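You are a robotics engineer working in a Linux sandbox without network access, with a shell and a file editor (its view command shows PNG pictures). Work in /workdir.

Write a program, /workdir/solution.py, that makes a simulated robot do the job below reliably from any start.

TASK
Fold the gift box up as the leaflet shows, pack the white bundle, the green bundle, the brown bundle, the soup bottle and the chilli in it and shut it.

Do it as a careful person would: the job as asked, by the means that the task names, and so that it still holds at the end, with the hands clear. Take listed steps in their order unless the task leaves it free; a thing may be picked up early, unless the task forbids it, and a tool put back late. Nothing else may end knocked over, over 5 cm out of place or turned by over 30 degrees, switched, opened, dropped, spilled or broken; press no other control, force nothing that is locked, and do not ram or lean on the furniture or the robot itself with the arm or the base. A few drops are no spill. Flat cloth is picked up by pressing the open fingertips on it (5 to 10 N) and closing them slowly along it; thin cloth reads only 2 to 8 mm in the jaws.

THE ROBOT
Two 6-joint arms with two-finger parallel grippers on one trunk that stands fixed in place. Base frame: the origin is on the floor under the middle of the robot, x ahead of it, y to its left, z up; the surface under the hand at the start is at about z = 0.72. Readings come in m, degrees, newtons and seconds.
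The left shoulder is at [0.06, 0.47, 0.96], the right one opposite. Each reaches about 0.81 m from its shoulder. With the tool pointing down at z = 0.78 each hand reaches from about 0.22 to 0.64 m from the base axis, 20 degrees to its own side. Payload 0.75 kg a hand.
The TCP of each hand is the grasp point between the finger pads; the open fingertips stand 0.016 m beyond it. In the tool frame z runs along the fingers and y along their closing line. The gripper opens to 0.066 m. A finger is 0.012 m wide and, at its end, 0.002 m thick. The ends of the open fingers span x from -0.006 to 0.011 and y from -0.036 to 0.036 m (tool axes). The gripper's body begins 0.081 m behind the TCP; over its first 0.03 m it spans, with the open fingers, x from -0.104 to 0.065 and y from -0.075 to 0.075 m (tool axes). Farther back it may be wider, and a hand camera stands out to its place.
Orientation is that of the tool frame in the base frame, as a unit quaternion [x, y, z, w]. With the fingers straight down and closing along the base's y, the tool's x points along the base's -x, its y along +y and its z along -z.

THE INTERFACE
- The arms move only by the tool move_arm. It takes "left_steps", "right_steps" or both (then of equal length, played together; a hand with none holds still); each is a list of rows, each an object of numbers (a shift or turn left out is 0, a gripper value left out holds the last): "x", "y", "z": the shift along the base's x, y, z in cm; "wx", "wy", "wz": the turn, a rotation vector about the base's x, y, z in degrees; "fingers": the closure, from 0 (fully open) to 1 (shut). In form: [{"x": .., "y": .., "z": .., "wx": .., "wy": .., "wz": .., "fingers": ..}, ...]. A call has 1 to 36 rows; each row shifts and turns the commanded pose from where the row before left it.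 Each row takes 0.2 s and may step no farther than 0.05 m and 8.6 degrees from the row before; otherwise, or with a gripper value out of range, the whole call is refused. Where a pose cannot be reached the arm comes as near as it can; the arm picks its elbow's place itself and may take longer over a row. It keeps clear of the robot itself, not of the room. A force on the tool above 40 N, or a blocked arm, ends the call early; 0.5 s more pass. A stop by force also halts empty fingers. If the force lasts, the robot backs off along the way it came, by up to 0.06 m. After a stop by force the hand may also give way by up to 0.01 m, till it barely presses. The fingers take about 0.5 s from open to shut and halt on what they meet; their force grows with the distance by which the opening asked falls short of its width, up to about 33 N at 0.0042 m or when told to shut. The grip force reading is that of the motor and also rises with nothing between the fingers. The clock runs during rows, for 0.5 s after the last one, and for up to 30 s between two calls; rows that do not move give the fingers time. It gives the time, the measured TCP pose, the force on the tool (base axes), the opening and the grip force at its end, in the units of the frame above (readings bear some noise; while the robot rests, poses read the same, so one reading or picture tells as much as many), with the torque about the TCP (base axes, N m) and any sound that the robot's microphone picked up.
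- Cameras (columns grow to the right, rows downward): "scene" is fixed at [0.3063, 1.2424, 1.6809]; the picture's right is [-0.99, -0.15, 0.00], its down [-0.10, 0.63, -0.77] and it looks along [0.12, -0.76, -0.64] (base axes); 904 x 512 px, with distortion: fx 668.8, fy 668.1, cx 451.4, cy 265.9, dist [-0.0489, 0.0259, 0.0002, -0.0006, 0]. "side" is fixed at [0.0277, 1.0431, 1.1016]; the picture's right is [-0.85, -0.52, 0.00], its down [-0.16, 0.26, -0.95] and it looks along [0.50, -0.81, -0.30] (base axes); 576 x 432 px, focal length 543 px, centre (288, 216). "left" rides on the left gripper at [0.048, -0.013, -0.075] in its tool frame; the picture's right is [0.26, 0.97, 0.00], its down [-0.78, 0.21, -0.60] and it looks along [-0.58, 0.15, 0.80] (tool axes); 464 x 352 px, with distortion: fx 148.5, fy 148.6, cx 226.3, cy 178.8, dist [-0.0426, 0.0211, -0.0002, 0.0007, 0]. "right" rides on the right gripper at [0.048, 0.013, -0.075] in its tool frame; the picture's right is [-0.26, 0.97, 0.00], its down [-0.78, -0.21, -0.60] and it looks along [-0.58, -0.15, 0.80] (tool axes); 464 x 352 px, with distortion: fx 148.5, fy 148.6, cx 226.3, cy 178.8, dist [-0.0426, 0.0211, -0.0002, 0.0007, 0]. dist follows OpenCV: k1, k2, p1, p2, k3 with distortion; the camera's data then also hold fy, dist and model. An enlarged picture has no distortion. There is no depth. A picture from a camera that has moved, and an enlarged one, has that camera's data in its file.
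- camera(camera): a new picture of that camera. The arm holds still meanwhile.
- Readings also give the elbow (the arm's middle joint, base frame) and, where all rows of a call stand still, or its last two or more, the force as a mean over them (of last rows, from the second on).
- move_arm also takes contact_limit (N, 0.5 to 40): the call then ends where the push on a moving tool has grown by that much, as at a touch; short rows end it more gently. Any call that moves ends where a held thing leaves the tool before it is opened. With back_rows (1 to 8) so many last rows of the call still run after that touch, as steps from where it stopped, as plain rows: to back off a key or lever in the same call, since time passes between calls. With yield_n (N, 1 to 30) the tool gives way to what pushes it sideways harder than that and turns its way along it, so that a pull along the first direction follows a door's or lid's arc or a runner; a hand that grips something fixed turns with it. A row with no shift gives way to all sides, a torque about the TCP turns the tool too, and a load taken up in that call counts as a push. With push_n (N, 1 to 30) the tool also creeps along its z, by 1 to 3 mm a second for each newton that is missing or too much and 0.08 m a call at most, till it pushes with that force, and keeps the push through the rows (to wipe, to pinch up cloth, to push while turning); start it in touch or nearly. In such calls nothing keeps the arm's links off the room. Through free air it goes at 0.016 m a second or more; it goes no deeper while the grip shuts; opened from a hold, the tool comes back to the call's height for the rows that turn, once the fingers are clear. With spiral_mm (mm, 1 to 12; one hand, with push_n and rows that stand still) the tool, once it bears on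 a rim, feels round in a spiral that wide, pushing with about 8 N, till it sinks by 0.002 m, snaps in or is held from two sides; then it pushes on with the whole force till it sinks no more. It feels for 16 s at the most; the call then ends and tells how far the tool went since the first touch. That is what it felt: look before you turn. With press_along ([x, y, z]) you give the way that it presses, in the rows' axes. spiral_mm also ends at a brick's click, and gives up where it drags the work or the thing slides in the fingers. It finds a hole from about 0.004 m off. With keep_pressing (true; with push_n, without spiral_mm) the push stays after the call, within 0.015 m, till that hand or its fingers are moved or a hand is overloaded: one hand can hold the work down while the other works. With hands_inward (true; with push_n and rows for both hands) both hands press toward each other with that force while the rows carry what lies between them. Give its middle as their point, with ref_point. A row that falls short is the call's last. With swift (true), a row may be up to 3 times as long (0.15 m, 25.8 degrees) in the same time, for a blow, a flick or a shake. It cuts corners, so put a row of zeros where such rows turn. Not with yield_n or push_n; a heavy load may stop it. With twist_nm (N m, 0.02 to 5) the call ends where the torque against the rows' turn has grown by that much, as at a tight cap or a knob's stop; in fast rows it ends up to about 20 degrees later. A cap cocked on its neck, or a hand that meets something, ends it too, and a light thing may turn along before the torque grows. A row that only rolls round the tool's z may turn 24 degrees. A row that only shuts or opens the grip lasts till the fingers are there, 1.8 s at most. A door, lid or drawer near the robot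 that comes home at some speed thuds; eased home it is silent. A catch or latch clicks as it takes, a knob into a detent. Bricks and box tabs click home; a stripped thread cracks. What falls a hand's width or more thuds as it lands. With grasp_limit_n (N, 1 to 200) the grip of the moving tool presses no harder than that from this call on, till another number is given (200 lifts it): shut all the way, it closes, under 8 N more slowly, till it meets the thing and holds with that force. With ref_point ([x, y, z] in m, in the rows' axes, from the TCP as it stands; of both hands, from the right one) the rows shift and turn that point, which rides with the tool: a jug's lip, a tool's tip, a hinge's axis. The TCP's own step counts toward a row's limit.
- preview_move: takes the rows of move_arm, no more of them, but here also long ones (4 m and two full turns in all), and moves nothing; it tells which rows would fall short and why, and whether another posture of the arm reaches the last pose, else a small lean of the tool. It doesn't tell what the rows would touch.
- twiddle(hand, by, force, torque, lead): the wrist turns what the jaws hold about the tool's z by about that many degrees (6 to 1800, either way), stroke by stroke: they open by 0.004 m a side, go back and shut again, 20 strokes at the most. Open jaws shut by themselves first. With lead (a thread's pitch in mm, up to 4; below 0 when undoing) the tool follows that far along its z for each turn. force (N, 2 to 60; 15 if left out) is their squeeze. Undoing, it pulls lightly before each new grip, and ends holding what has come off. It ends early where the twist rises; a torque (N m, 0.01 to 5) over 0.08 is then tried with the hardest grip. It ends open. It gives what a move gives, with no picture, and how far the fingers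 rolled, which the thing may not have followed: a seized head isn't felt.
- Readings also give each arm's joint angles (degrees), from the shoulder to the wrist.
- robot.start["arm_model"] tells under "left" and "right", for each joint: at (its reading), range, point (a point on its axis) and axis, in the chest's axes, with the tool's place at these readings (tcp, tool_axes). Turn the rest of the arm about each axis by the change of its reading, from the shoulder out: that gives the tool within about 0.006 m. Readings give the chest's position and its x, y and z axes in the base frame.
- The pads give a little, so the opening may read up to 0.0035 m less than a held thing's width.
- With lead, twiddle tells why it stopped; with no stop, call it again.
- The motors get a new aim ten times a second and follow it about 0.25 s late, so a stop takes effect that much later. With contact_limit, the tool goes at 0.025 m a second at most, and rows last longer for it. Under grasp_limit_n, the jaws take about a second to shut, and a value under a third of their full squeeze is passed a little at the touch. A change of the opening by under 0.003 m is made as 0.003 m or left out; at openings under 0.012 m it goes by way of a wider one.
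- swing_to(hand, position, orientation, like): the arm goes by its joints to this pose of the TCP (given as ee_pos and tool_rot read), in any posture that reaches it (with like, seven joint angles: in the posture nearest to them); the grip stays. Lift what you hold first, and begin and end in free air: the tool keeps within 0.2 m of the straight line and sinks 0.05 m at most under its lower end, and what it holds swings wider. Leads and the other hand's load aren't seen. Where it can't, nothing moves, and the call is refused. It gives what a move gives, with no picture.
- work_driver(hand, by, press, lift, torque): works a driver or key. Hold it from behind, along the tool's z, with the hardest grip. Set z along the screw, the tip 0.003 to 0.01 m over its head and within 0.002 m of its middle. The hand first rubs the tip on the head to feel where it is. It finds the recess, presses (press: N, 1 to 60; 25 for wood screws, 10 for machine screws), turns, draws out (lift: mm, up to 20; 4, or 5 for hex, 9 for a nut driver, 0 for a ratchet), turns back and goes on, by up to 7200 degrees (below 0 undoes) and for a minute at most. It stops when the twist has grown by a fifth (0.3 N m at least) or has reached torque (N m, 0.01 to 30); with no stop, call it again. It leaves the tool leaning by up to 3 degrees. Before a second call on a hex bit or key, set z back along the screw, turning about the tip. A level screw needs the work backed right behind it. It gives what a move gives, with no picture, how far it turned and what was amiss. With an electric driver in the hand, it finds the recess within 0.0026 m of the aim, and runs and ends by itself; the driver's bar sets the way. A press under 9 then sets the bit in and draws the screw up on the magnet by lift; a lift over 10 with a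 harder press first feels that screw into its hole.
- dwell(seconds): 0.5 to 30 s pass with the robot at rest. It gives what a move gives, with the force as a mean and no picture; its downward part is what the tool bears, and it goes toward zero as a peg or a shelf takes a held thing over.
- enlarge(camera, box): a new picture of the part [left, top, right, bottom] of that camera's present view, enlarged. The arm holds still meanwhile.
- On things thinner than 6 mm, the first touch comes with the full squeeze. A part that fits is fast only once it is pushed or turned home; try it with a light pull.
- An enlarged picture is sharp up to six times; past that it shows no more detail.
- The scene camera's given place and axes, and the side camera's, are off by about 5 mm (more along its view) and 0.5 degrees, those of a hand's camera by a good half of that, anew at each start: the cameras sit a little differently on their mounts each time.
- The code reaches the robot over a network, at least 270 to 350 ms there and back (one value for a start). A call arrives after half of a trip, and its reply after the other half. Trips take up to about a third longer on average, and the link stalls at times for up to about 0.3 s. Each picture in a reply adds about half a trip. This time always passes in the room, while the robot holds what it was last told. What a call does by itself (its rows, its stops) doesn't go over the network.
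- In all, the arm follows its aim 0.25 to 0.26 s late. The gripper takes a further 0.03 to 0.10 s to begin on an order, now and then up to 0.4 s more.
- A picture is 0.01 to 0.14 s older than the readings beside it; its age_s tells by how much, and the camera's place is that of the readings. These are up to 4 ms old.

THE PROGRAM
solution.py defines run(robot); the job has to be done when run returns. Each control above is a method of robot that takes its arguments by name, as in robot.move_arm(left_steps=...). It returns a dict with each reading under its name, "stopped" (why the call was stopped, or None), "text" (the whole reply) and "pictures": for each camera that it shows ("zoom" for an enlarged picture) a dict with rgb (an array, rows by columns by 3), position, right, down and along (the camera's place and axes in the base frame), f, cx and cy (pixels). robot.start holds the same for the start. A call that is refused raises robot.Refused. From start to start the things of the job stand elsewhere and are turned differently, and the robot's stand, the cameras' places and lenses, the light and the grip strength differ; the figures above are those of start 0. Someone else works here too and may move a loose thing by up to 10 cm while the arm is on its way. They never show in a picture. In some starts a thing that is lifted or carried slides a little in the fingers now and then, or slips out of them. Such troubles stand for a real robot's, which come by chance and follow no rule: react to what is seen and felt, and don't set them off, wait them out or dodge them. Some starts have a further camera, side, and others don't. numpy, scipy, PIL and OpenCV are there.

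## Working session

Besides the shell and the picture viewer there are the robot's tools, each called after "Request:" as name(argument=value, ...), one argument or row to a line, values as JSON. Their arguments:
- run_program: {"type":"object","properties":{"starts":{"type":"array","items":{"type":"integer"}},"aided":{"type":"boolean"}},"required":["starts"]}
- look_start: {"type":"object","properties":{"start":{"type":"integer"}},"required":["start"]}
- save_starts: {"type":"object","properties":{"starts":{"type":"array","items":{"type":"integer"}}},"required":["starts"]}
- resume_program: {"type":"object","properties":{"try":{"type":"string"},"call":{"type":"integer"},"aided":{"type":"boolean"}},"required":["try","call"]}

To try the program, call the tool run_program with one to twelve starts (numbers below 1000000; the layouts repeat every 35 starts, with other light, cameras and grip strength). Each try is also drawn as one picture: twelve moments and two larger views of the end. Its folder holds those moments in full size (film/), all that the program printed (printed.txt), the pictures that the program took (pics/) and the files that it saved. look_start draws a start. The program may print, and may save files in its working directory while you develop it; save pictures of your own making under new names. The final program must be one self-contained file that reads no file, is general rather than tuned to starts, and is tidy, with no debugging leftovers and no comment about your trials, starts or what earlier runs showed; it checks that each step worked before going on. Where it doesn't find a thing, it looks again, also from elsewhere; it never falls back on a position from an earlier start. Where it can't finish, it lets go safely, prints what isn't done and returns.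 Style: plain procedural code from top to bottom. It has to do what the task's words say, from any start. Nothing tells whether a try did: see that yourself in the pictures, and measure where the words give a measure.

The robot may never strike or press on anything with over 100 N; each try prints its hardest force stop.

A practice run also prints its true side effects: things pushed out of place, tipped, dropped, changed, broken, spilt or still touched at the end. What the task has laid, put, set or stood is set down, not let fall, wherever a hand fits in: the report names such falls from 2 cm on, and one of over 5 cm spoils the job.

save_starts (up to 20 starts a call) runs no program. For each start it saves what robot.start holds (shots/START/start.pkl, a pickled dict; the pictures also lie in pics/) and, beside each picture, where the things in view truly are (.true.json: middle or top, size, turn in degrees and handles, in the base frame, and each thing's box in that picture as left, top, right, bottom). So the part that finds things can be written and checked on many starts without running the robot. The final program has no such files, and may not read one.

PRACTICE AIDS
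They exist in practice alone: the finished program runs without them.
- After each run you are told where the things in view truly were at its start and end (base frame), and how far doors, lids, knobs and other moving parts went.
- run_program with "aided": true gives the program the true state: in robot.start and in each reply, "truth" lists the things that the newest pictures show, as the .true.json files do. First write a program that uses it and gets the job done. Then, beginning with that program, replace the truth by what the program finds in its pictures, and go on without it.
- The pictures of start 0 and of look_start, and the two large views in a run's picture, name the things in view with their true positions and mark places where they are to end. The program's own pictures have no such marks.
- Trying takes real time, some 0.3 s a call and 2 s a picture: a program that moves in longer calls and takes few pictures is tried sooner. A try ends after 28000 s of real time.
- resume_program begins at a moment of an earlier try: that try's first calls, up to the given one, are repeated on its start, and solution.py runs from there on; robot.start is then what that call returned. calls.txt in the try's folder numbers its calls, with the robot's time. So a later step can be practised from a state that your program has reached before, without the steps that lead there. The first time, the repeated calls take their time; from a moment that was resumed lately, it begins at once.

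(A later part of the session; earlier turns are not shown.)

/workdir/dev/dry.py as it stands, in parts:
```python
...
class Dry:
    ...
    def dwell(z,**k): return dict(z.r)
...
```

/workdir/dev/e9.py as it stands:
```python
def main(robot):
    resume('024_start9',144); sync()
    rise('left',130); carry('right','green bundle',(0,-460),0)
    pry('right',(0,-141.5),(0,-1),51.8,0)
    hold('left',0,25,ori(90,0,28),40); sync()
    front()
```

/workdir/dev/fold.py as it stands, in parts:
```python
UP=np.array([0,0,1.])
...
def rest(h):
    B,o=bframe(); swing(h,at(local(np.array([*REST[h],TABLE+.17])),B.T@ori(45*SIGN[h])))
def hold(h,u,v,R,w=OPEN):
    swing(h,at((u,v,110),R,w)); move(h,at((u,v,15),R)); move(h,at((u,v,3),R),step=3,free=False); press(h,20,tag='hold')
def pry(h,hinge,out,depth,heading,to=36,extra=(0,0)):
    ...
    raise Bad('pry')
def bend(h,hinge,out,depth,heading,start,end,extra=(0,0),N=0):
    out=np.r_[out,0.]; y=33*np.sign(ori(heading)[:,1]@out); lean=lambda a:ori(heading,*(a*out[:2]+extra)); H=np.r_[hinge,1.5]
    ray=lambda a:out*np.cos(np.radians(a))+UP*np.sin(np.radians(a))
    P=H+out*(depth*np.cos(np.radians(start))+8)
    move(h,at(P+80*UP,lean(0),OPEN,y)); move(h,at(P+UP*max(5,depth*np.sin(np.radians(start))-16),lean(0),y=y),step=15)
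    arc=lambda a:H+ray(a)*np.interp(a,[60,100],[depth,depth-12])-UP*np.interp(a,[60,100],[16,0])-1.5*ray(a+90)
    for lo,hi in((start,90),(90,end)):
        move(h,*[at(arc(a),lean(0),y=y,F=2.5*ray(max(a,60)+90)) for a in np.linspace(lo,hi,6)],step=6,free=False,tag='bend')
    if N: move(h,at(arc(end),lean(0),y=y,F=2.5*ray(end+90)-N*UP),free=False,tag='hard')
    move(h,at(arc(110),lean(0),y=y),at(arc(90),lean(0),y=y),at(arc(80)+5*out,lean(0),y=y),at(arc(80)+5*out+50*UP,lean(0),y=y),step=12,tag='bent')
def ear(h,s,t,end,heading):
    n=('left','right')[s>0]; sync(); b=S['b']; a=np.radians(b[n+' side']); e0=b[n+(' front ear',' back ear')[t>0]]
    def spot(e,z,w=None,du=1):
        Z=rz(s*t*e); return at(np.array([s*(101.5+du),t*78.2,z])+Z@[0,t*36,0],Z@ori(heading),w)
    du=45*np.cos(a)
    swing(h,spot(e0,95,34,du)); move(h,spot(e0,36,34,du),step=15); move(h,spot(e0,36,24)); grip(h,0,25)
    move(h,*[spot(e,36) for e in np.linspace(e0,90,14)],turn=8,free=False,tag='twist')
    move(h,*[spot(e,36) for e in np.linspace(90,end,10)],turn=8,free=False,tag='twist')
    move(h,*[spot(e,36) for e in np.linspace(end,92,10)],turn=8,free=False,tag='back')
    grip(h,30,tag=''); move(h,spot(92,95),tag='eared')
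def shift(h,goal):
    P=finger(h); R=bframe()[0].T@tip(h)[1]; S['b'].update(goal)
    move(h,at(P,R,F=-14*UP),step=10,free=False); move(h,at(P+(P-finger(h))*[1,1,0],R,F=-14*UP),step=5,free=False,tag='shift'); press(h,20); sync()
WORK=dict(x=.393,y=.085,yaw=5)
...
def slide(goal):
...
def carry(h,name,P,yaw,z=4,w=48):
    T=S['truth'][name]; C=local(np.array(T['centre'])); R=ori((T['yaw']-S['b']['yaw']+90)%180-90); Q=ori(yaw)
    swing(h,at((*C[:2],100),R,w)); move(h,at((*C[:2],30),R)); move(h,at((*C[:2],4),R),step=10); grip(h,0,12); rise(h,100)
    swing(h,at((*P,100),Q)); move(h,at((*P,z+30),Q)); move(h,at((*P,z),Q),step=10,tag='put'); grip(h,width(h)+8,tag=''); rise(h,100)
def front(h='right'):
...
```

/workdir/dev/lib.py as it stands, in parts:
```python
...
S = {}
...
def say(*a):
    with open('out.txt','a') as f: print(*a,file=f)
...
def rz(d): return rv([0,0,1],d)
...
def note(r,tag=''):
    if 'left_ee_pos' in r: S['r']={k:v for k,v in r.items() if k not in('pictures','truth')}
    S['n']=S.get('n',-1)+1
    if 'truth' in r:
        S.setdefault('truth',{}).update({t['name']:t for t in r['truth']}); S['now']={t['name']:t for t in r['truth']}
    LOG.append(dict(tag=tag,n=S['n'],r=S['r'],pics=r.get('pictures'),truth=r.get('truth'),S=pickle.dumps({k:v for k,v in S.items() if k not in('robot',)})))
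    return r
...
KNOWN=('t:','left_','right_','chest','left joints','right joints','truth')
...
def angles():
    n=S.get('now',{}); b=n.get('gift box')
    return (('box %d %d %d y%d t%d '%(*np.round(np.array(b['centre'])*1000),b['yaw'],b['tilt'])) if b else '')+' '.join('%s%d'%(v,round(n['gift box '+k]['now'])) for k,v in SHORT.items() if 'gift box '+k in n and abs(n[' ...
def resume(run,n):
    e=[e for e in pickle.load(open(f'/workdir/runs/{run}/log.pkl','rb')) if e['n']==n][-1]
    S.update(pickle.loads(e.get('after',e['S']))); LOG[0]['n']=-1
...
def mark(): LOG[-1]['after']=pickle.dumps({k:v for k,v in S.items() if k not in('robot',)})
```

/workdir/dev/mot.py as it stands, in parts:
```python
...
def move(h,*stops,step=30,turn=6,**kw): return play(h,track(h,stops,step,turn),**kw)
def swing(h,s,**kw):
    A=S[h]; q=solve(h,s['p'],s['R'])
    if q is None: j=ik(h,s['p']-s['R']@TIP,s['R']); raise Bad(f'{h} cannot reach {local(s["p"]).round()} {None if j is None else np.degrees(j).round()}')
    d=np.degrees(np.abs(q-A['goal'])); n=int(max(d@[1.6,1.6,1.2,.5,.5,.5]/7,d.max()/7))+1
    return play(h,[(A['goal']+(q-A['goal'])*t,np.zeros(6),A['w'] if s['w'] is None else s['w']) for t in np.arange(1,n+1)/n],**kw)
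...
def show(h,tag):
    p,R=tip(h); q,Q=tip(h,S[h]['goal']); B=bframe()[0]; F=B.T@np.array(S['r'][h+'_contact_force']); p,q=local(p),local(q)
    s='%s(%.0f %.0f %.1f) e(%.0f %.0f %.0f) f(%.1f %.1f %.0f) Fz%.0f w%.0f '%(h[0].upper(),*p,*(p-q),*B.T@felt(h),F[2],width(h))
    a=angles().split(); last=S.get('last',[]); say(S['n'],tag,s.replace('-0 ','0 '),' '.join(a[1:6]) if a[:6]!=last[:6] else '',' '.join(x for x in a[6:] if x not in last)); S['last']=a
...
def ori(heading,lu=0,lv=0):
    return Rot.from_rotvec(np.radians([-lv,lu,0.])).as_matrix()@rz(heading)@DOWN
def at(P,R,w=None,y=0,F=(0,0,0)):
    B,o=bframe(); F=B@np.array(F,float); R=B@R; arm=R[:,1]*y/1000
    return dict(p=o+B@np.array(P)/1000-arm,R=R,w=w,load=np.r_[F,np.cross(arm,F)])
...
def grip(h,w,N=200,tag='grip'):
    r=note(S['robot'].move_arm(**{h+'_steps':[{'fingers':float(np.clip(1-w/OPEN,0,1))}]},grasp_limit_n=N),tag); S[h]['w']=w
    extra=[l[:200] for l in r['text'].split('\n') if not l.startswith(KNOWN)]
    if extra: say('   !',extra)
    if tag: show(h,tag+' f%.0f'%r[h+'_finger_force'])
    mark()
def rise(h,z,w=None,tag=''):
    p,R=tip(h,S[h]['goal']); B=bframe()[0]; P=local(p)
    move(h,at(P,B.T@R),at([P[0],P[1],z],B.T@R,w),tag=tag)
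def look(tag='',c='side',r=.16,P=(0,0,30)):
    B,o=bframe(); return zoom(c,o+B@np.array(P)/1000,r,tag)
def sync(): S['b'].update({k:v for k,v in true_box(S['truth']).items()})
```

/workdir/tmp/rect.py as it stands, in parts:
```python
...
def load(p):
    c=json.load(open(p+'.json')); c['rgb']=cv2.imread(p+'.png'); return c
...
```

Request:
resume_program(
  try="024_start9",
  call=144,
  aided=true,
)

```text
start 9: the program ran to its end; ended at 463 s after 33 calls; force stops 1, the hardest at 42 N; side effects: gift box is still touched; gift box inner is still touched; picture: runs/025_start9/film.png
truly, at the start (base frame, m): gift box middle [0.399, 0.111, 0.721], turned 15.0 degrees; white bundle middle [0.467, -0.145, 0.73], turned -7.0 degrees; gift box inside top [0.398, 0.113, 0.723], turned 15.0 degrees; green bundle middle [0.341, -0.219, 0.73], turned -3.0 degrees; brown bundle middle [0.313, -0.306, 0.73], turned 2.0 degrees; soup bottle middle [0.552, -0.236, 0.732], turned 88.0 degrees; chilli middle [0.517, -0.355, 0.733], turned 4.0 degrees; gift box left front ear middle [0.303, -0.026, 0.721], turned to -0.0 degrees (shut 90.0, open 0.0); gift box left side middle [0.275, 0.078, 0.721], turned to 0.0 degrees (shut 90.0, open 0.0); gift box front wall middle [0.427, 0.007, 0.721], turned to -0.0 degrees (shut 90.0, open 0.0); gift box wall top middle [0.435, -0.022, 0.721], turned to -0.0 degrees (shut 90.0, open 0.0); gift box inner wall middle [0.442, -0.05, 0.721], turned to -0.0 degrees (shut 90.0, open 0.0); gift box left back ear middle [0.247, 0.182, 0.721], turned to 0.0 degrees (shut 90.0, open 0.0); gift box back wall middle [0.37, 0.216, 0.721], turned to -0.0 degrees (shut 90.0, open 0.0); gift box right front ear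 middle [0.55, 0.041, 0.721], turned to -0.0 degrees (shut 90.0, open 0.0); gift box right side middle [0.522, 0.145, 0.721], turned to 0.0 degrees (shut 90.0, open 0.0)
truly, at the end (base frame, m): gift box middle [0.401, -0.001, 0.721], turned 4.0 degrees; white bundle middle [0.36, -0.388, 0.73], turned -7.0 degrees; gift box inside top [0.401, 0.001, 0.723], turned 4.0 degrees; green bundle middle [0.42, -0.46, 0.73], turned 3.0 degrees; brown bundle middle [0.313, -0.306, 0.73], turned 2.0 degrees; soup bottle middle [0.552, -0.236, 0.732], turned 88.0 degrees; chilli middle [0.517, -0.355, 0.733], turned 4.0 degrees; gift box inner wall middle [0.404, -0.047, 0.783], turned to 57.7 degrees (shut 90.0, open 0.0); gift box wall top middle [0.406, -0.075, 0.777], turned to 20.6 degrees (shut 90.0, open 0.0); gift box front wall middle [0.406, -0.079, 0.748], turned to 96.1 degrees (shut 90.0, open 0.0); gift box back wall middle [0.393, 0.107, 0.722], turned to 0.1 degrees (shut 90.0, open 0.0); gift box right front ear middle [0.489, -0.058, 0.754], turned to 119.7 degrees (shut 90.0, open 0.0); gift box left back ear middle [0.315, 0.075, 0.755], turned to 83.0 degrees (shut 90.0, open 0.0); gift box right back ear middle [0.476, 0.089, 0.755], turned to 78.1 degrees (shut 90.0, open 0.0); gift box left front ear middle [0.322, -0.071, 0.754], turned to 118.0 degrees (shut 90.0, open 0.0); gift box left side middle [0.293, -0.008, 0.747], turned to 75.2 degrees (shut 90.0, open 0.0)
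truly, parts that move: gift box left front ear turns from 90 (shut) to 0 (open) degrees: -0 at the start, -0.6 to 134.3 on the way, 118 at the end; gift box left side turns from 90 (shut) to 0 (open) degrees: 0 at the start, 0 to 89.9 on the way, 75.2 at the end; gift box front wall turns from 90 (shut) to 0 (open) degrees: -0 at the start, -1.5 to 97 on the way, 96.1 at the end; gift box wall top turns from 90 (shut) to 0 (open) degrees: -0 at the start, -0.3 to 20.7 on the way, 20.6 at the end; gift box inner wall turns from 90 (shut) to 0 (open) degrees: -0 at the start, -0 to 57.9 on the way, 57.7 at the end; gift box left back ear turns from 90 (shut) to 0 (open) degrees: 0 at the start, -0.8 to 154.9 on the way, 83 at the end; gift box back wall turns from 90 (shut) to 0 (open) degrees: -0 at the start, -1.8 to 0.4 on the way, 0.1 at the end; gift box right front ear turns from 90 (shut) to 0 (open) degrees: -0 at the start, -1.6 to 149.7 on the way, 119.7 at the end
```

```bash
cd /workdir && dev/last 2 560
```

```text
/workdir/runs/025_start9
149 grip f9 R(-66 -215 3.5) e(1 1 -0) f(-0.7 -0.5 1) Fz1 w23  398 -1 722 y3 t0 RF79
153 put R(0 -460 4.0) e(0 0 -0) f(0.2 0.1 -0) Fz2 w23   RS77 LS75
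   pry (0, -141.5) over 0.6 [   0.1 -142.7    3.2] [   0.4 -195.1    0.7]
162 pry R(1 -163 19.2) e(1 1 1) f(-1.6 -1.3 -20) Fz28 w51  398 -3 722 y3 t0 T7 I33 RF79 LF72
163 pried R(1 -168 80.4) e(1 0 0) f(-0.1 0.0 -1) Fz-1 w61  399 -1 722 y4 t0 I11
167 hold L(2 23 7.2) e(0 0 1) f(0.6 -1.0 -21) Fz20 w40  400 -3 721 y4 t0 RS77 LS75
170 under R(0 -190 3.5) e(0 -2 -0) f(1.6 1.6 -1) Fz2 w0   RF79
171 up R(1 -151 67.5) e(1 -2 -1) f(1.0 2.4 1) Fz-3 w0   F28 T12 I29
172 up R(-2 -82 94.0) e(-2 3 1) f(-1.1 -0.4 1) Fz2 w0   F80 T8 I22 RS75 RF86 LF86
174 over R(-3 -75 86.3) e(-3 10 3) f(-0.1 0.3 -3) Fz4 w50   F94 T11 I28 RS74 RF102 LF100
175 over R(-3 -58 63.8) e(-3 8 13) f(3.0 1.9 -15) Fz19 w49   F97 T20 I49 RS73 RF120 LF114
   ! ['stops so far: 1, the hardest at 42 N', 'stopped in row 8 (right hand): the force on the tool passed its limit at 42 N (the readings are from after the stop); the commanded pose is now the measu
177 down R(2 -57 59.9) e(2 9 29) f(4.8 4.5 -28) Fz14 w48  401 -1 721 y4 t0 F96 T21 I58 LS75 RF121 LF118
Traceback (most recent call last):
  File "solution.py", line 340, in front
    move(h,*way,step=4,free=False,tag='down',grasp_limit_n=200)
    ~~~~^^^^^^^^^^^^^^^^^^^^^^^^^^^^^^^^^^^^^^^^^^^^^^^^^^^^^^^
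  File "solution.py", line 226, in move
    def move(h,*stops,step=30,turn=6,**kw): return play(h,track(h,stops,step,turn),**kw)
                                                   ~~~~^^^^^^^^^^^^^^^^^^^^^^^^^^^^^^^^^
  File "solution.py", line 222, in play
    if r['stopped'] or 'out of reach' in r['text']: show(h,tag); forget(h); raise Bad('stopped')
                                                                            ^^^^^^^^^^^^^^^^^^^^
<run_path>.Bad: stopped
```

View /workdir/tmp/m.png

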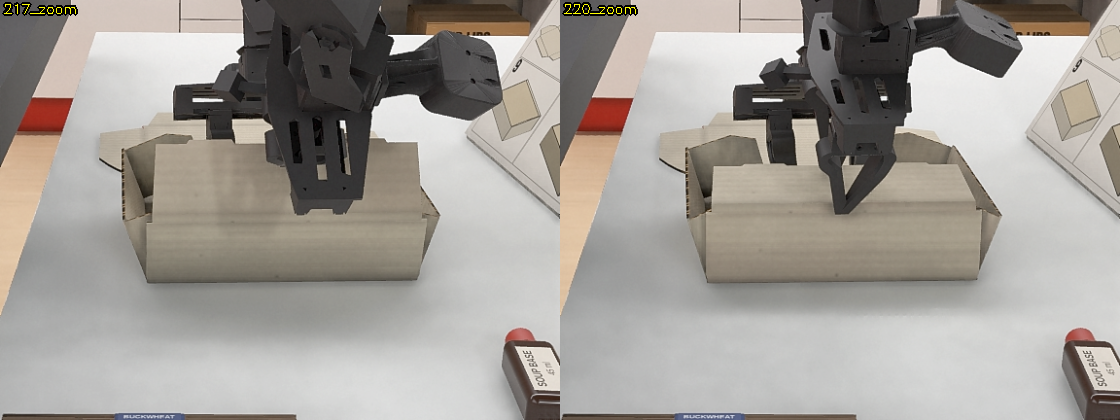

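```bash
cd /workdir && for r in 016; do cut -c1-170 runs/${r}_start9/out.txt | tail -22; done
```

```text
60  L(65 1 44.3) e(8 1 4.7) F(5 -4 -1) w66  box 388 109 721 y15 t0 RS99
61 u140 z40 L(108 0 45.5) e(0 0 0.9) F(-3 4 0) w66  box 388 109 721 y15 t0 RS67
62 u70 z20 L(52 3 30.8) e(15 2 6.2) F(8 -4 0) w66  box 388 109 721 y15 t0 RS130
63 u62 z12 L(50 2 27.6) e(21 1 11.1) F(6 1 12) w66  box 388 109 721 y15 t0 RS136 RF-3 RB-3
64  L(62 2 40.0) e(4 2 0.4) F(-2 3 0) w66  box 387 109 721 y15 t0 RS106 RF-1 RB-1
65 u140 z40 L(107 -1 45.4) e(0 -1 0.8) F(-3 3 2) w66  box 387 109 721 y15 t0 RS75 RF-1 RB-1
66 u70 z20 L(50 2 29.9) e(12 2 5.3) F(7 -5 -0) w66  box 387 109 721 y15 t0 RS134 RF-1 RB-1
67 u58 z0 L(52 0 24.1) e(27 -1 19.5) F(5 3 18) w66  box 387 109 721 y15 t0 RS139 RF-8 RB-8
69  L(61 -1 47.0) e(4 -1 7.4) F(1 1 -0) w66  box 387 109 721 y15 t0 RS104 RF-1 RB-1
70 u140 z40 L(107 0 45.3) e(0 -1 0.7) F(-3 4 1) w66  box 387 109 721 y15 t0 RS80 RF-1 RB-1
71 u70 z20 L(50 2 29.5) e(12 1 4.9) F(8 -4 0) w66  box 387 109 721 y15 t0 RS134 RF-1 RB-1
72 u58 z-8 L(54 -3 21.7) e(29 -3 25.1) F(4 4 21) w66  box 387 109 721 y15 t0 RS140 RF-9 RB-9
74  L(60 1 41.4) e(3 1 1.8) F(1 0 -2) w66  box 387 109 721 y15 t0 RS108 RF-2 RB-2
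75 u140 z40 L(106 0 44.5) e(-1 -1 -0.1) F(-4 3 1) w66  box 387 109 721 y15 t0 RS82 RF-2 RB-2
76  L(49 2 30.7) e(11 2 6.1) F(6 -3 0) w66  box 387 109 721 y15 t0 RS135 RF-2 RB-2
77  L(50 1 25.0) e(21 1 15.4) F(6 2 25) w65  box 387 109 721 y15 t0 RS141 RF-12 RB-12
box 387 109 721 y15 t0 RS144 RF-22 RB-21
80  L(61 0 43.7) e(3 0 4.1) F(0 1 -0) w66  box 387 109 721 y15 t0 RS106 RF-9 RB-9
81  L(107 -1 44.6) e(-1 -1 0.0) F(-3 4 1) w66  box 387 110 721 y15 t0 RS86 RF-9 RB-9
box 387 110 721 y15 t0 RS86 RF-9 RB-9
```

```bash
cd /workdir && cut -c1-150 runs/023_start9/out.txt | grep -E "bend|hard|bent|hold"; tail -12 runs/023_start9/solution.py
```

```text
71 hold R(44 -53 10.5) e(0 0 -0) f(1.8 2.0 -22) Fz19 w65  397 87 721 y8 t0 RS17
75 bend L(-69 18 42.4) e(1 -2 0) f(1.8 1.3 1) Fz0 w66  398 86 721 y7 t0 LS89
76 bend L(-39 17 31.3) e(-2 -3 2) f(2.3 -0.3 -4) Fz8 w66   LS136 LF-2 LB-2
77 hard L(-37 17 29.4) e(0 -3 0) f(1.3 1.0 -11) Fz12 w66   LS140 LF-11 LB-10
78 bent L(-83 20 89.7) e(0 0 -0) f(0.0 0.1 0) Fz-2 w66   LS76 LF-1 LB-1
85 hold R(-48 -53 5.4) e(1 0 1) f(1.0 1.6 -22) Fz19 w66  398 87 721 y7 t0 
89 bend L(70 40 43.2) e(0 0 1) f(-2.4 -0.1 -1) Fz-1 w66  398 87 721 y8 t0 RS90
90 bend L(41 40 32.0) e(3 0 3) f(-1.2 -1.1 -5) Fz7 w66  397 87 721 y8 t0 RS136 RF-2 RB-2
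91 hard L(39 40 30.3) e(1 0 1) f(-1.5 -0.2 -13) Fz10 w66   RS140 RF-10 RB-10
92 bent L(84 40 89.3) e(0 0 -1) f(-0.5 0.5 1) Fz-1 w66   RS76 RF-2 RB-2
def main(robot):
    resume('017_start9',17); sync()
    slide(WORK)
    if S.get('dry'): S['truth']['gift box'].update(centre=[.393,.085,.72],yaw=5); sync()
    pry('left',(101.5,45),(1,0),53.5,-90); pry('left',(-101.5,0),(-1,0),53.5,-90)
    for s,n in((-1,'left side'),(1,'right side')):
        rest('left'); hold('right',(40,-50)[s>0],-55,ori(90,(-10,0)[s>0],-25)); sync()
        swing('left',at((s*120,40,90),ori(-90,0,10)))
        bend('left',(s*101.5,(20,40)[s>0]),(s,0),53.5,-90,S['b'][n],140,(0,10),10); sync(); look()
        if s<0: rise('right',110)
    if S.get('dry'): S['b'].update({'left side':80,'right side':80})
    ear('left',1,1,22,(0,5)); look()
```

```bash
cd /workdir/dev && python3 - <<'E'
s=open('fold.py').read()
s=s.replace("def bend(h,hinge,out,depth,heading,start,end,extra=(0,0),N=0):","def wait(t): note(S['robot'].dwell(seconds=t)); say('   wait',t,angles()[18:]); mark()\ndef bend(h,hinge,out,depth,heading,start,end,extra=(0,0),N=0,T=0):")
s=s.replace("F=2.5*ray(end+90)-N*UP),free=False,tag='hard')","F=(2.5+N*.2)*ray(end+90)-N*UP*.8),free=False,tag='hard')\n    for t in range(0,T,15): wait(min(15,T-t))")
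s=s.replace("[depth,depth-12]","[depth,depth-9]")
open('fold.py','w').write(s)
open('e9.py','w').write('''def main(robot):
    resume('023_start9',71); sync()
    for s,n in((-1,'left side'),(1,'right side')):
        if s>0: rest('left'); hold('right',-50,-55,ori(90,0,-25)); sync()
        swing('left',at((s*120,40,90),ori(-90,0,10)))
        bend('left',(s*101.5,(20,40)[s>0]),(s,0),53.5,-90,S['b'][n],140,(0,10),(8,20)[s>0],30); sync(); look()
        if s<0: rise('right',110)
    wait(30)
''')
E
./mk fold.py e9.py; python3 dry.py 9 023_start9 71
```

```text
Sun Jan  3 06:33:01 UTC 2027
dry ok, t=245
```

Request:
resume_program(
  try="023_start9",
  call=71,
  aided=true,
)

```text
start 9: the program ran to its end; ended at 340 s after 27 calls; force stops 0; side effects: gift box is still touched; picture: runs/026_start9/film.png
truly, at the start (base frame, m): gift box middle [0.399, 0.111, 0.721], turned 15.0 degrees; white bundle middle [0.467, -0.145, 0.73], turned -7.0 degrees; gift box inside top [0.398, 0.113, 0.723], turned 15.0 degrees; green bundle middle [0.341, -0.219, 0.73], turned -3.0 degrees; brown bundle middle [0.313, -0.306, 0.73], turned 2.0 degrees; soup bottle middle [0.552, -0.236, 0.732], turned 88.0 degrees; chilli middle [0.517, -0.355, 0.733], turned 4.0 degrees; gift box left front ear middle [0.303, -0.026, 0.721], turned to -0.0 degrees (shut 90.0, open 0.0); gift box left side middle [0.275, 0.078, 0.721], turned to 0.0 degrees (shut 90.0, open 0.0); gift box front wall middle [0.427, 0.007, 0.721], turned to -0.0 degrees (shut 90.0, open 0.0); gift box wall top middle [0.435, -0.022, 0.721], turned to -0.0 degrees (shut 90.0, open 0.0); gift box inner wall middle [0.442, -0.05, 0.721], turned to -0.0 degrees (shut 90.0, open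 0.0); gift box left back ear middle [0.247, 0.182, 0.721], turned to 0.0 degrees (shut 90.0, open 0.0); gift box back wall middle [0.37, 0.216, 0.721], turned to -0.0 degrees (shut 90.0, open 0.0); gift box right front ear middle [0.55, 0.041, 0.721], turned to -0.0 degrees (shut 90.0, open 0.0); gift box right side middle [0.522, 0.145, 0.721], turned to 0.0 degrees (shut 90.0, open 0.0)
truly, at the end (base frame, m): gift box middle [0.395, 0.089, 0.721], turned 9.0 degrees; white bundle middle [0.36, -0.388, 0.73], turned -7.0 degrees; gift box inside top [0.394, 0.09, 0.723], turned 9.0 degrees; green bundle middle [0.341, -0.219, 0.73], turned -3.0 degrees; brown bundle middle [0.313, -0.306, 0.73], turned 2.0 degrees; soup bottle middle [0.552, -0.236, 0.732], turned 88.0 degrees; chilli middle [0.517, -0.355, 0.733], turned 4.0 degrees; gift box front wall middle [0.411, -0.018, 0.722], turned to 0.0 degrees (shut 90.0, open 0.0); gift box left front ear middle [0.306, -0.034, 0.748], turned to -0.6 degrees (shut 90.0, open 0.0); gift box left side middle [0.29, 0.072, 0.748], turned to 79.5 degrees (shut 90.0, open 0.0); gift box right side middle [0.492, 0.104, 0.748], turned to 95.6 degrees (shut 90.0, open 0.0); gift box wall top middle [0.416, -0.048, 0.722], turned to 0.0 degrees (shut 90.0, open 0.0); gift box right back ear middle [0.497, 0.206, 0.75], turned to -42.7 degrees (shut 90.0, open 0.0); gift box inner wall middle [0.421, -0.077, 0.722], turned to -0.0 degrees (shut 90.0, open 0.0); gift box back wall middle [0.378, 0.196, 0.722], turned to 0.0 degrees (shut 90.0, open 0.0); gift box right front ear middle [0.527, 0.008, 0.75], turned to -42.7 degrees (shut 90.0, open 0.0)
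truly, parts that move: gift box left front ear turns from 90 (shut) to 0 (open) degrees: -0 at the start, -14.6 to -0 on the way, -0.6 at the end; gift box left side turns from 90 (shut) to 0 (open) degrees: 0 at the start, 0 to 141.7 on the way, 79.5 at the end; gift box front wall turns from 90 (shut) to 0 (open) degrees: -0 at the start, -0 to 0.1 on the way, 0 at the end; gift box wall top turns from 90 (shut) to 0 (open) degrees: -0 at the start, -0 to -0 on the way, 0 at the end; gift box inner wall turns from 90 (shut) to 0 (open) degrees: -0 at the start, -0 to -0 on the way, -0 at the end; gift box left back ear turns from 90 (shut) to 0 (open) degrees: 0 at the start, -14.5 to 0 on the way, -0.4 at the end; gift box back wall turns from 90 (shut) to 0 (open) degrees: -0 at the start, -0 to 0.1 on the way, 0 at the end; gift box right front ear turns from 90 (shut) to 0 (open) degrees: -0 at the start, -74.9 to -0 on the way, -42.7 at the end
```

```bash
cd /workdir && dev/last 2 560
```

```text
/workdir/runs/026_start9
75 bend L(-68 20 44.5) e(2 0 0) f(2.0 0.3 0) Fz0 w66  398 86 721 y7 t0 LS90
76 bend L(-38 18 33.2) e(-3 -2 2) f(2.0 0.4 -4) Fz7 w66   LS136 LF-2 LB-2
77 hard L(-36 18 31.1) e(0 -2 -0) f(2.4 0.6 -9) Fz11 w66   LS140 LF-9 LB-9
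   wait 15 t0 RS17 LS142 LF-14 LB-14
   wait 15 t0 RS17 LS142 LF-15 LB-14
80 bent L(-84 21 90.9) e(0 1 -1) f(0.5 -1.0 -0) Fz-2 w66   LS84
87 hold R(-49 -55 5.5) e(0 0 1) f(1.0 1.5 -22) Fz20 w65  399 87 721 y7 t0 LS80 LF-1
91 bend L(69 40 44.1) e(-1 0 -0) f(-2.8 0.5 1) Fz-1 w66  398 88 721 y8 t0 RS90
92 bend L(39 40 33.1) e(3 0 2) f(-2.1 -0.0 -3) Fz4 w66   RS136 RF-3 RB-3
93 hard L(34 42 29.7) e(-2 2 -2) f(-3.0 -1.4 -21) Fz15 w66  397 88 721 y8 t0 RS144 RF-17 RB-17
   wait 15 t0 RS160 LS80 RF-74 LF-1 RB-74
   wait 15 t0 RS160 LS80 RF-75 LF-1 RB-75
96 bent L(85 40 91.4) e(2 0 -0) f(-0.4 0.1 0) Fz-2 w66  395 89 721 y9 t0 RS96 RF-43 RB-43
   wait 30 t0 RS96 LS80 RF-43 LF-1 RB-43
```

```bash
cd /workdir/dev && python3 - <<'E'
s=open('fold.py').read()
a=s.index("def ear("); b=s.index("def shift(")
s=s[:a]+'''def ear(h,s,t,end,heading):
    sync(); e0=-25
    def spot(e,z,w=None):
        Z=rz(s*t*e); return at(np.array([s*102,t*78.2,z])+Z@[0,t*36,0],Z@ori(heading),w)
    swing(h,spot(e0,95,60)); move(h,spot(e0,36),step=15); grip(h,0,25)
    move(h,*[spot(e,36) for e in np.linspace(e0,end,25)],turn=8,free=False,tag='twist')
    move(h,*[spot(e,36) for e in np.linspace(end,88,10)],turn=8,free=False)
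    grip(h,30,tag=''); move(h,spot(88,95),tag='eared')
'''+s[b:]
s=s.replace("for lo,hi in((start,90),(90,end)):\n        move(h,*[at(arc(a),lean(0),y=y,F=2.5*ray(max(a,60)+90)) for a in np.linspace(lo,hi,6)]","if 1:\n        move(h,*[at(arc(a),lean(0),y=y,F=2.5*ray(max(a,60)+90)) for a in np.linspace(start,end,12)]")
s=s.replace("if N: move(h,at(arc(end),lean(0),y=y,F=(2.5+N*.2)*ray(end+90)-N*UP*.8)","if N: move(h,at(arc(end+8),lean(0),y=y,F=(2.5+N*.1)*ray(end+90)-N*UP*.9)")
s=s.replace("for t in range(0,T,15): wait(min(15,T-t))","for t in range(0,T,5): wait(min(5,T-t))")
s+='''
def dryat(x,y,yaw):
    if S.get('dry'): S['truth']['gift box'].update(centre=[x,y,.72],yaw=yaw); sync()
def sides():
    pry('left',(101.5,45),(1,0),53.5,90); pry('left',(-101.5,0),(-1,0),53.5,90)
    rest('left'); hold('right',15,-70,ori(-90,0,-30),20); sync()
    for s,n in((-1,'left side'),(1,'right side')):
        swing('left',at((s*120,40,90),ori(90,0,10)))
        bend('left',(s*101.5,(20,40)[s>0]),(s,0),53.5,90,S['b'][n],140,(0,10),20,15); sync()
def ears():
    ear('left',1,1,160,-90); ear('left',-1,1,160,90)
    rise('right',110); rest('right')
    hold('left',0,25,ori(90,0,20),40); shift('left',dict(x=.38,y=.0,yaw=0)); dryat(.38,0,2)
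    ear('right',1,-1,140,90); ear('right',-1,-1,140,-90); look()
def wall():
    rise('left',130); pry('right',(0,-141.5),(0,-1),51.8,0)
    hold('left',0,25,ori(90,0,28),40); sync()
    front()
'''
open('fold.py','w').write(s)
open('e9.py','w').write('''def main(robot):
    resume('017_start9',17); sync()
    carry('right','green bundle',(-110,-530),-12); rest('right')
    slide(WORK); dryat(.393,.085,5)
    sides(); ears(); wall()
''')
E
./mk fold.py e9.py; python3 dry.py 9 017_start9 17
```

```text
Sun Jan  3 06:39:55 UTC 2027Traceback (most recent call last):
  File "/workdir/dev/dry.py", line 28, in <module>
    G['S']['dry']=True; r=Dry(); G['run'](r); print('dry ok, t=%.0f'%r.r['t'])
                                 ~~~~~~~~^^^
  File "<string>", line 51, in run
  File "<string>", line 364, in main
  File "<string>", line 346, in sides
  File "<string>", line 277, in pry
  File "<string>", line 226, in move
  File "<string>", line 203, in track
Bad: left cannot reach [124.  45.  18.] [ 45.  46.  87. -46.  34. 176.]
```

```bash
cd /workdir/dev && sed -i "s/pry('left',(101.5,45),(1,0),53.5,90); pry('left',(-101.5,0),(-1,0),53.5,90)/pry('left',(101.5,45),(1,0),53.5,-90); pry('left',(-101.5,0),(-1,0),53.5,-90)/" fold.py && ./mk fold.py e9.py; python3 dry.py 9 017_start9 17 2>&1 | tail -4
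```

```text
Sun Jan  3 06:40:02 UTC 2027
  File "<string>", line 352, in ears
  File "<string>", line 298, in ear
  File "<string>", line 229, in swing
Bad: left cannot reach [-117.  111.   95.] [ 54.  14. 119.  -0.  47. 174.]
```

```bash
cd /workdir/dev && python3 - <<'E'
import pickle
print([j['range'] for j in pickle.load(open('../shots/9/start.pkl','rb'))['arm_model']['left']['joints']])
s=open('fold.py').read()
s=s.replace("sync(); e0=-25","sync(); e0=-12").replace("spot(e0,95,60)","spot(e0,95,66)")
open('fold.py','w').write(s)
E
./mk fold.py e9.py; python3 dry.py 9 017_start9 17 2>&1 | tail -4
```

```text
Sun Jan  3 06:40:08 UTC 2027
  File "<string>", line 352, in ears
  File "<string>", line 298, in ear
  File "<string>", line 229, in swing
Bad: left cannot reach [-117.  111.   95.] [ 54.  14. 119.  -0.  47. 174.]Traceback (most recent call last):
  File "<stdin>", line 2, in <module>
KeyError: 'joints'
```

```bash
cd /workdir/dev && sed -i 's/sync(); e0=-25/sync(); e0=-12/; s/spot(e0,95,60)/spot(e0,95,66)/' fold.py; python3 -c "
import pickle,re
print(re.findall(r'range.: (\[.*?\])',str(pickle.load(open('../shots/9/start.pkl','rb'))['arm_model']['left'])))"
./mk fold.py e9.py; python3 dry.py 9 017_start9 17 2>&1 | tail -4
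```

```text
['[[-175.0, 175.0]']
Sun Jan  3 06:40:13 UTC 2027
dry ok, t=420
```

Request:
resume_program(
  try="017_start9",
  call=17,
  aided=true,
)

```text
start 9: the program ran to its end; ended at 503 s after 155 calls; force stops 0; side effects: gift box is still touched; picture: runs/027_start9/film.png
truly, at the start (base frame, m): gift box middle [0.399, 0.111, 0.721], turned 15.0 degrees; white bundle middle [0.467, -0.145, 0.73], turned -7.0 degrees; gift box inside top [0.398, 0.113, 0.723], turned 15.0 degrees; green bundle middle [0.341, -0.219, 0.73], turned -3.0 degrees; brown bundle middle [0.313, -0.306, 0.73], turned 2.0 degrees; soup bottle middle [0.552, -0.236, 0.732], turned 88.0 degrees; chilli middle [0.517, -0.355, 0.733], turned 4.0 degrees; gift box left front ear middle [0.303, -0.026, 0.721], turned to -0.0 degrees (shut 90.0, open 0.0); gift box left side middle [0.275, 0.078, 0.721], turned to 0.0 degrees (shut 90.0, open 0.0); gift box front wall middle [0.427, 0.007, 0.721], turned to -0.0 degrees (shut 90.0, open 0.0); gift box wall top middle [0.435, -0.022, 0.721], turned to -0.0 degrees (shut 90.0, open 0.0); gift box inner wall middle [0.442, -0.05, 0.721], turned to -0.0 degrees (shut 90.0, open 0.0); gift box left back ear middle [0.247, 0.182, 0.721], turned to 0.0 degrees (shut 90.0, open 0.0); gift box back wall middle [0.37, 0.216, 0.721], turned to -0.0 degrees (shut 90.0, open 0.0); gift box right front ear middle [0.55, 0.041, 0.721], turned to -0.0 degrees (shut 90.0, open 0.0); gift box right side middle [0.522, 0.145, 0.721], turned to 0.0 degrees (shut 90.0, open 0.0)
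truly, at the end (base frame, m): gift box middle [0.391, -0.001, 0.721], turned 4.0 degrees; white bundle middle [0.36, -0.388, 0.73], turned -7.0 degrees; gift box inside top [0.391, 0.0, 0.723], turned 4.0 degrees; green bundle middle [0.406, -0.46, 0.73], turned 0.0 degrees; brown bundle middle [0.313, -0.306, 0.73], turned 2.0 degrees; soup bottle middle [0.552, -0.236, 0.732], turned 88.0 degrees; chilli middle [0.517, -0.355, 0.733], turned 4.0 degrees; gift box inner wall middle [0.397, -0.102, 0.788], turned to 68.1 degrees (shut 90.0, open 0.0); gift box back wall middle [0.384, 0.107, 0.722], turned to 0.0 degrees (shut 90.0, open 0.0); gift box left back ear middle [0.312, 0.075, 0.75], turned to 84.2 degrees (shut 90.0, open 0.0); gift box right back ear middle [0.46, 0.085, 0.75], turned to 82.2 degrees (shut 90.0, open 0.0); gift box wall top middle [0.398, -0.118, 0.766], turned to 13.1 degrees (shut 90.0, open 0.0); gift box front wall middle [0.397, -0.1, 0.742], turned to 50.9 degrees (shut 90.0, open 0.0); gift box left side middle [0.288, -0.008, 0.748], turned to 86.2 degrees (shut 90.0, open 0.0); gift box right side middle [0.494, 0.005, 0.748], turned to 86.2 degrees (shut 90.0, open 0.0); gift box right front ear middle [0.47, -0.078, 0.75], turned to 84.2 degrees (shut 90.0, open 0.0)
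truly, parts that move: gift box left front ear turns from 90 (shut) to 0 (open) degrees: -0 at the start, -70.1 to 139.5 on the way, 89.6 at the end; gift box left side turns from 90 (shut) to 0 (open) degrees: 0 at the start, 0 to 158.3 on the way, 86.2 at the end; gift box front wall turns from 90 (shut) to 0 (open) degrees: -0 at the start, -0.1 to 90.8 on the way, 50.9 at the end; gift box wall top turns from 90 (shut) to 0 (open) degrees: -0 at the start, -0.1 to 30.3 on the way, 13.1 at the end; gift box inner wall turns from 90 (shut) to 0 (open) degrees: -0 at the start, -0 to 118.9 on the way, 68.1 at the end; gift box left back ear turns from 90 (shut) to 0 (open) degrees: 0 at the start, -70.1 to 157.1 on the way, 84.2 at the end; gift box back wall turns from 90 (shut) to 0 (open) degrees: -0 at the start, -0.3 to -0 on the way, 0 at the end; gift box right front ear turns from 90 (shut) to 0 (open) degrees: -0 at the start, -78 to 138.6 on the way, 84.2 at the end
```

```bash
cd /workdir && dev/last 3 480
```

```text
/workdir/runs/027_start9
21 grip f10 R(-123 -280 3.0) e(1 1 -1) f(-0.3 -0.2 2) Fz0 w23   
25 put R(-111 -530 3.6) e(-1 0 -0) f(0.1 0.1 1) Fz1 w23   
33 slide L(8 120 5.0) e(8 13 0) f(-1.1 -3.4 -15) Fz15 w66  405 89 721 y8 t0 
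34 slide L(5 107 4.9) e(13 13 -0) f(-1.8 -3.8 -16) Fz19 w66  401 76 722 y7 t0 
36 slid L(7 106 60.2) e(1 -1 0) f(0.4 -0.6 -1) Fz-2 w66   
41 slide L(0 102 5.2) e(0 -4 0) f(-0.7 1.5 -13) Fz7 w66  398 81 722 y6 t0 
42 slide L(-2 107 5.2) e(-2 -3 0) f(-0.3 1.4 -13) Fz7 w66  396 85 722 y6 t0 
44 slid L(-1 106 60.1) e(1 0 0) f(-0.3 0.2 0) Fz-2 w66   
   pry (101.5, 45) over 0.1 [104.5  42.9   4.2] [158.1  42.8   1.5]
51 pry L(115 44 9.4) e(-11 1 -11) f(0.1 1.0 -13) Fz9 w14  402 85 721 y7 t0 RS6
52 pried L(132 44 81.3) e(1 1 0) f(-0.4 0.1 0) Fz0 w63  391 85 722 y7 t0 RS5
   pry (101.5, 45) over 1.6 [103.6  42.9   4.4] [158.6  42.7   1.7]
59 pry L(126 44 20.5) e(0 1 -0) f(-0.7 0.4 -19) Fz17 w50  393 84 721 y7 t0 RS43
60 pried L(131 43 80.8) e(1 0 -1) f(-1.0 0.7 1) Fz0 w63  390 85 722 y7 t0 RS17
   pry (-101.5, 0) over 1.2 [-101.7   -2.6    5. ] [-156.3   -2.5    2.2]
67 pry L(-125 -4 20.3) e(-1 -1 -1) f(-0.2 1.5 -19) Fz27 w50  386 83 721 y6 t0 LS38
68 pried L(-128 -3 82.6) e(0 0 1) f(0.0 -0.4 -2) Fz-1 w62  388 84 722 y6 t0 LS15
73 hold R(17 -69 5.4) e(1 0 1) f(0.6 0.8 -21) Fz18 w20  389 85 721 y7 t0 
77 bend L(-36 18 33.4) e(-1 -2 2) f(1.6 0.8 -3) Fz6 w66  391 86 721 y5 t0 LS136 LF-1 LB-1
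78 hard L(-32 17 28.2) e(0 -3 2) f(2.6 1.1 -22) Fz24 w66   LS145 LF-20 LB-20
   wait 5 t0 RS17 LS158 LF-69 LB-69
   wait 5 t0 RS17 LS158 LF-70 LB-70
   wait 5 t0 RS17 LS158 LF-70 LB-70
82 bent L(-84 20 90.6) e(0 0 -1) f(-0.5 1.2 2) Fz-2 w66  391 86 722 y5 t0 LS95 LF-40 LB-40
86 bend L(39 40 34.1) e(3 0 3) f(-1.6 -0.6 -4) Fz7 w66  391 86 721 y5 t0 RS137 RF-3 RB-3
87 hard L(34 41 29.2) e(3 1 3) f(-1.7 -1.9 -25) Fz19 w66   RS146 RF-21 RB-21
   wait 5 t0 RS160 LS95 RF-77 LF-40 RB-77
   wait 5 t0 RS161 LS95 RF-78 LF-40 RB-78
   wait 5 t0 RS161 LS95 RF-78 LF-40 RB-78
91 bent L(84 40 92.7) e(0 0 1) f(-0.6 0.6 -0) Fz-2 w66  389 86 721 y6 t0 RS96 RF-45 RB-45
94 grip f33 L(109 114 34.1) e(0 0 -2) f(-1.4 1.0 3) Fz0 w2  389 86 722 y6 t0 RS92 RB-12
95 twist L(87 43 34.1) e(-3 -1 -2) f(0.6 0.1 1) Fz-1 w3   RS88 LS95 RB154
98 eared L(66 79 94.1) e(0 0 -1) f(-0.3 0.3 1) Fz-2 w30   RS89 RB82
101 grip f33 L(-110 116 34.9) e(0 3 -1) f(-0.3 -0.0 2) Fz0 w2  388 86 722 y6 t0 LS90 LB-12
102 twist L(-87 43 35.1) e(2 -2 -1) f(-1.2 1.8 3) Fz-4 w2  389 87 722 y6 t0 F1 LS87 LF-40 LB157
105 eared L(-66 79 94.3) e(0 -1 -1) f(-0.2 0.7 1) Fz-2 w30  388 87 721 y6 t0 LS89 LB84
111 hold L(1 21 6.7) e(1 -1 1) f(-0.5 0.7 -21) Fz19 w40  390 85 721 y6 t0 RB82
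113 shift L(8 23 6.5) e(22 17 -0) f(-1.5 -4.4 -16) Fz17 w40  389 1 721 y3 t0 
114 press L(8 22 6.4) e(0 0 1) f(0.5 -0.8 -22) Fz21 w40  389 0 721 y3 t0 
117 grip f33 R(110 -117 33.2) e(0 -4 -3) f(-0.3 0.2 2) Fz-1 w2   RS91 RF-11
118 twist R(76 -48 33.0) e(-3 3 -3) f(-1.0 -1.7 3) Fz-2 w2   RS90 RF139
121 eared R(66 -79 96.2) e(0 1 1) f(-0.2 -0.3 -1) Fz-2 w30   RF73
124 grip f33 R(-109 -117 33.9) e(0 -4 -2) f(-0.6 0.0 3) Fz-1 w2   LS90 LF-13
125 twist R(-77 -50 34.0) e(2 1 -2) f(-1.5 -2.0 4) Fz-2 w2   LS88 RF73 LF140
128 eared R(-67 -80 93.4) e(-1 0 -2) f(-0.5 -0.7 2) Fz-2 w30   LS89 LF74
   pry (0, -141.5) over -1.6 [   0.7 -144.6    3.2] [   0.7 -194.7    0.7]
137 pried R(-1 -168 79.0) e(-1 0 -1) f(-0.6 -0.7 2) Fz1 w61  389 0 722 y3 t0 LF73
   pry (0, -141.5) over 5.6 [  -0.2 -137.1    3.2] [  -0.1 -194.4    0.7]
144 pried R(-1 -164 81.2) e(-1 1 1) f(0.4 -0.0 -0) Fz1 w60   
   pry (0, -141.5) over -0.5 [   0.3 -144.3    3.2] [   0.4 -195.5    0.6]
151 pry R(1 -164 19.0) e(1 1 1) f(-0.3 -0.2 -21) Fz31 w50  390 -2 722 y3 t0 T4 I36
152 pried R(1 -170 79.7) e(1 -1 -0) f(0.0 0.3 -0) Fz-1 w61  390 0 722 y3 t0 I14
156 hold L(0 23 7.4) e(0 0 1) f(1.0 -1.7 -22) Fz20 w40  391 -2 721 y4 t0 
159 under R(-1 -188 3.9) e(-1 0 -0) f(0.1 0.2 -1) Fz2 w0   
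160 up R(-1 -151 67.6) e(-1 -2 -1) f(2.1 3.3 1) Fz-3 w0   F27 T11 I31 RS85 LS85 RF75
161 up R(-2 -83 93.9) e(-2 2 0) f(1.2 2.3 -1) Fz2 w0   F78 T8 I26 LS81 RF87 LF87
163 over R(-4 -76 86.0) e(-4 9 3) f(-0.3 0.1 -2) Fz4 w50   F91 T12 I32 RF92 LF92
164 over R(-4 -62 49.5) e(-4 4 -1) f(0.2 -0.7 -3) Fz5 w50   T22 I76 RF93 LF93
166 down R(-3 -64 39.0) e(-3 2 8) f(3.9 3.4 -13) Fz17 w38  391 -1 721 y4 t0 T17 I103 LS82 RF91 LF91
167 down R(-3 -69 34.4) e(-3 6 12) f(2.8 1.7 -12) Fz21 w28   F90 T25 I114 LS84 RF90 LF90
168 grip f26 R(-2 -71 34.3) e(-2 3 12) f(3.0 2.2 -13) Fz21 w24   T29 I116 LS85
170 grip f0 R(0 -70 24.9) e(0 4 3) f(-0.8 -1.5 -2) Fz4 w30   I119 LS86
171 risen R(2 -76 110.1) e(2 -2 0) f(-1.3 -0.9 1) Fz-2 w30   F51 T13 I68 RS86 RF84
```

View /workdir/tmp/m.png

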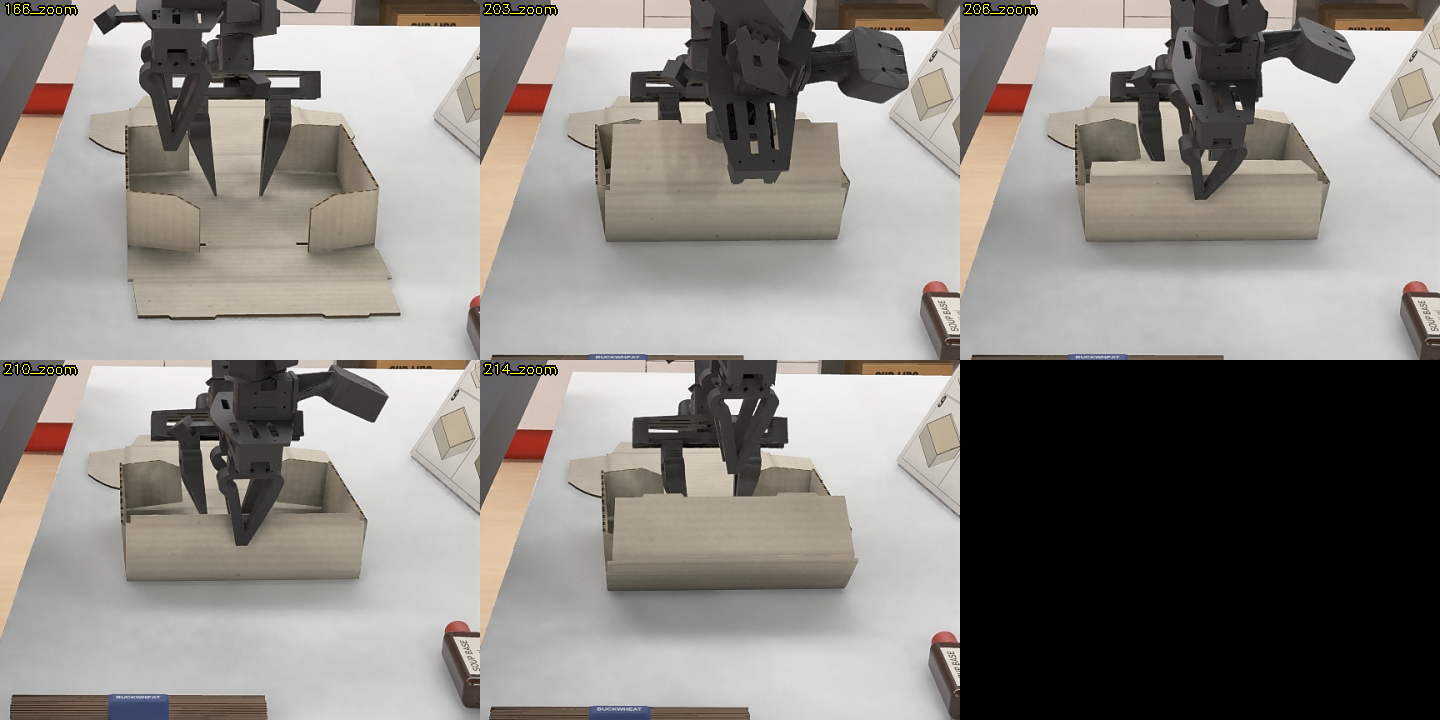

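```bash
cd /workdir/dev && cat > e9.py <<'E'
def main(robot):
    resume('027_start9',168); sync(); h='right'
    for i in range(4): wait(3); show(h,'w'); say([l for l in S['r']['text'].split('\n') if not l.startswith(KNOWN)])
    move(h,at((0,-78,22),ori(0)),free=False,tag='mid'); look(P=(0,-60,30))
    grip(h,30); rise(h,110,tag='risen'); look(P=(0,-40,30))
E
./mk fold.py e9.py
```

```text
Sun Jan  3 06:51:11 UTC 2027
```

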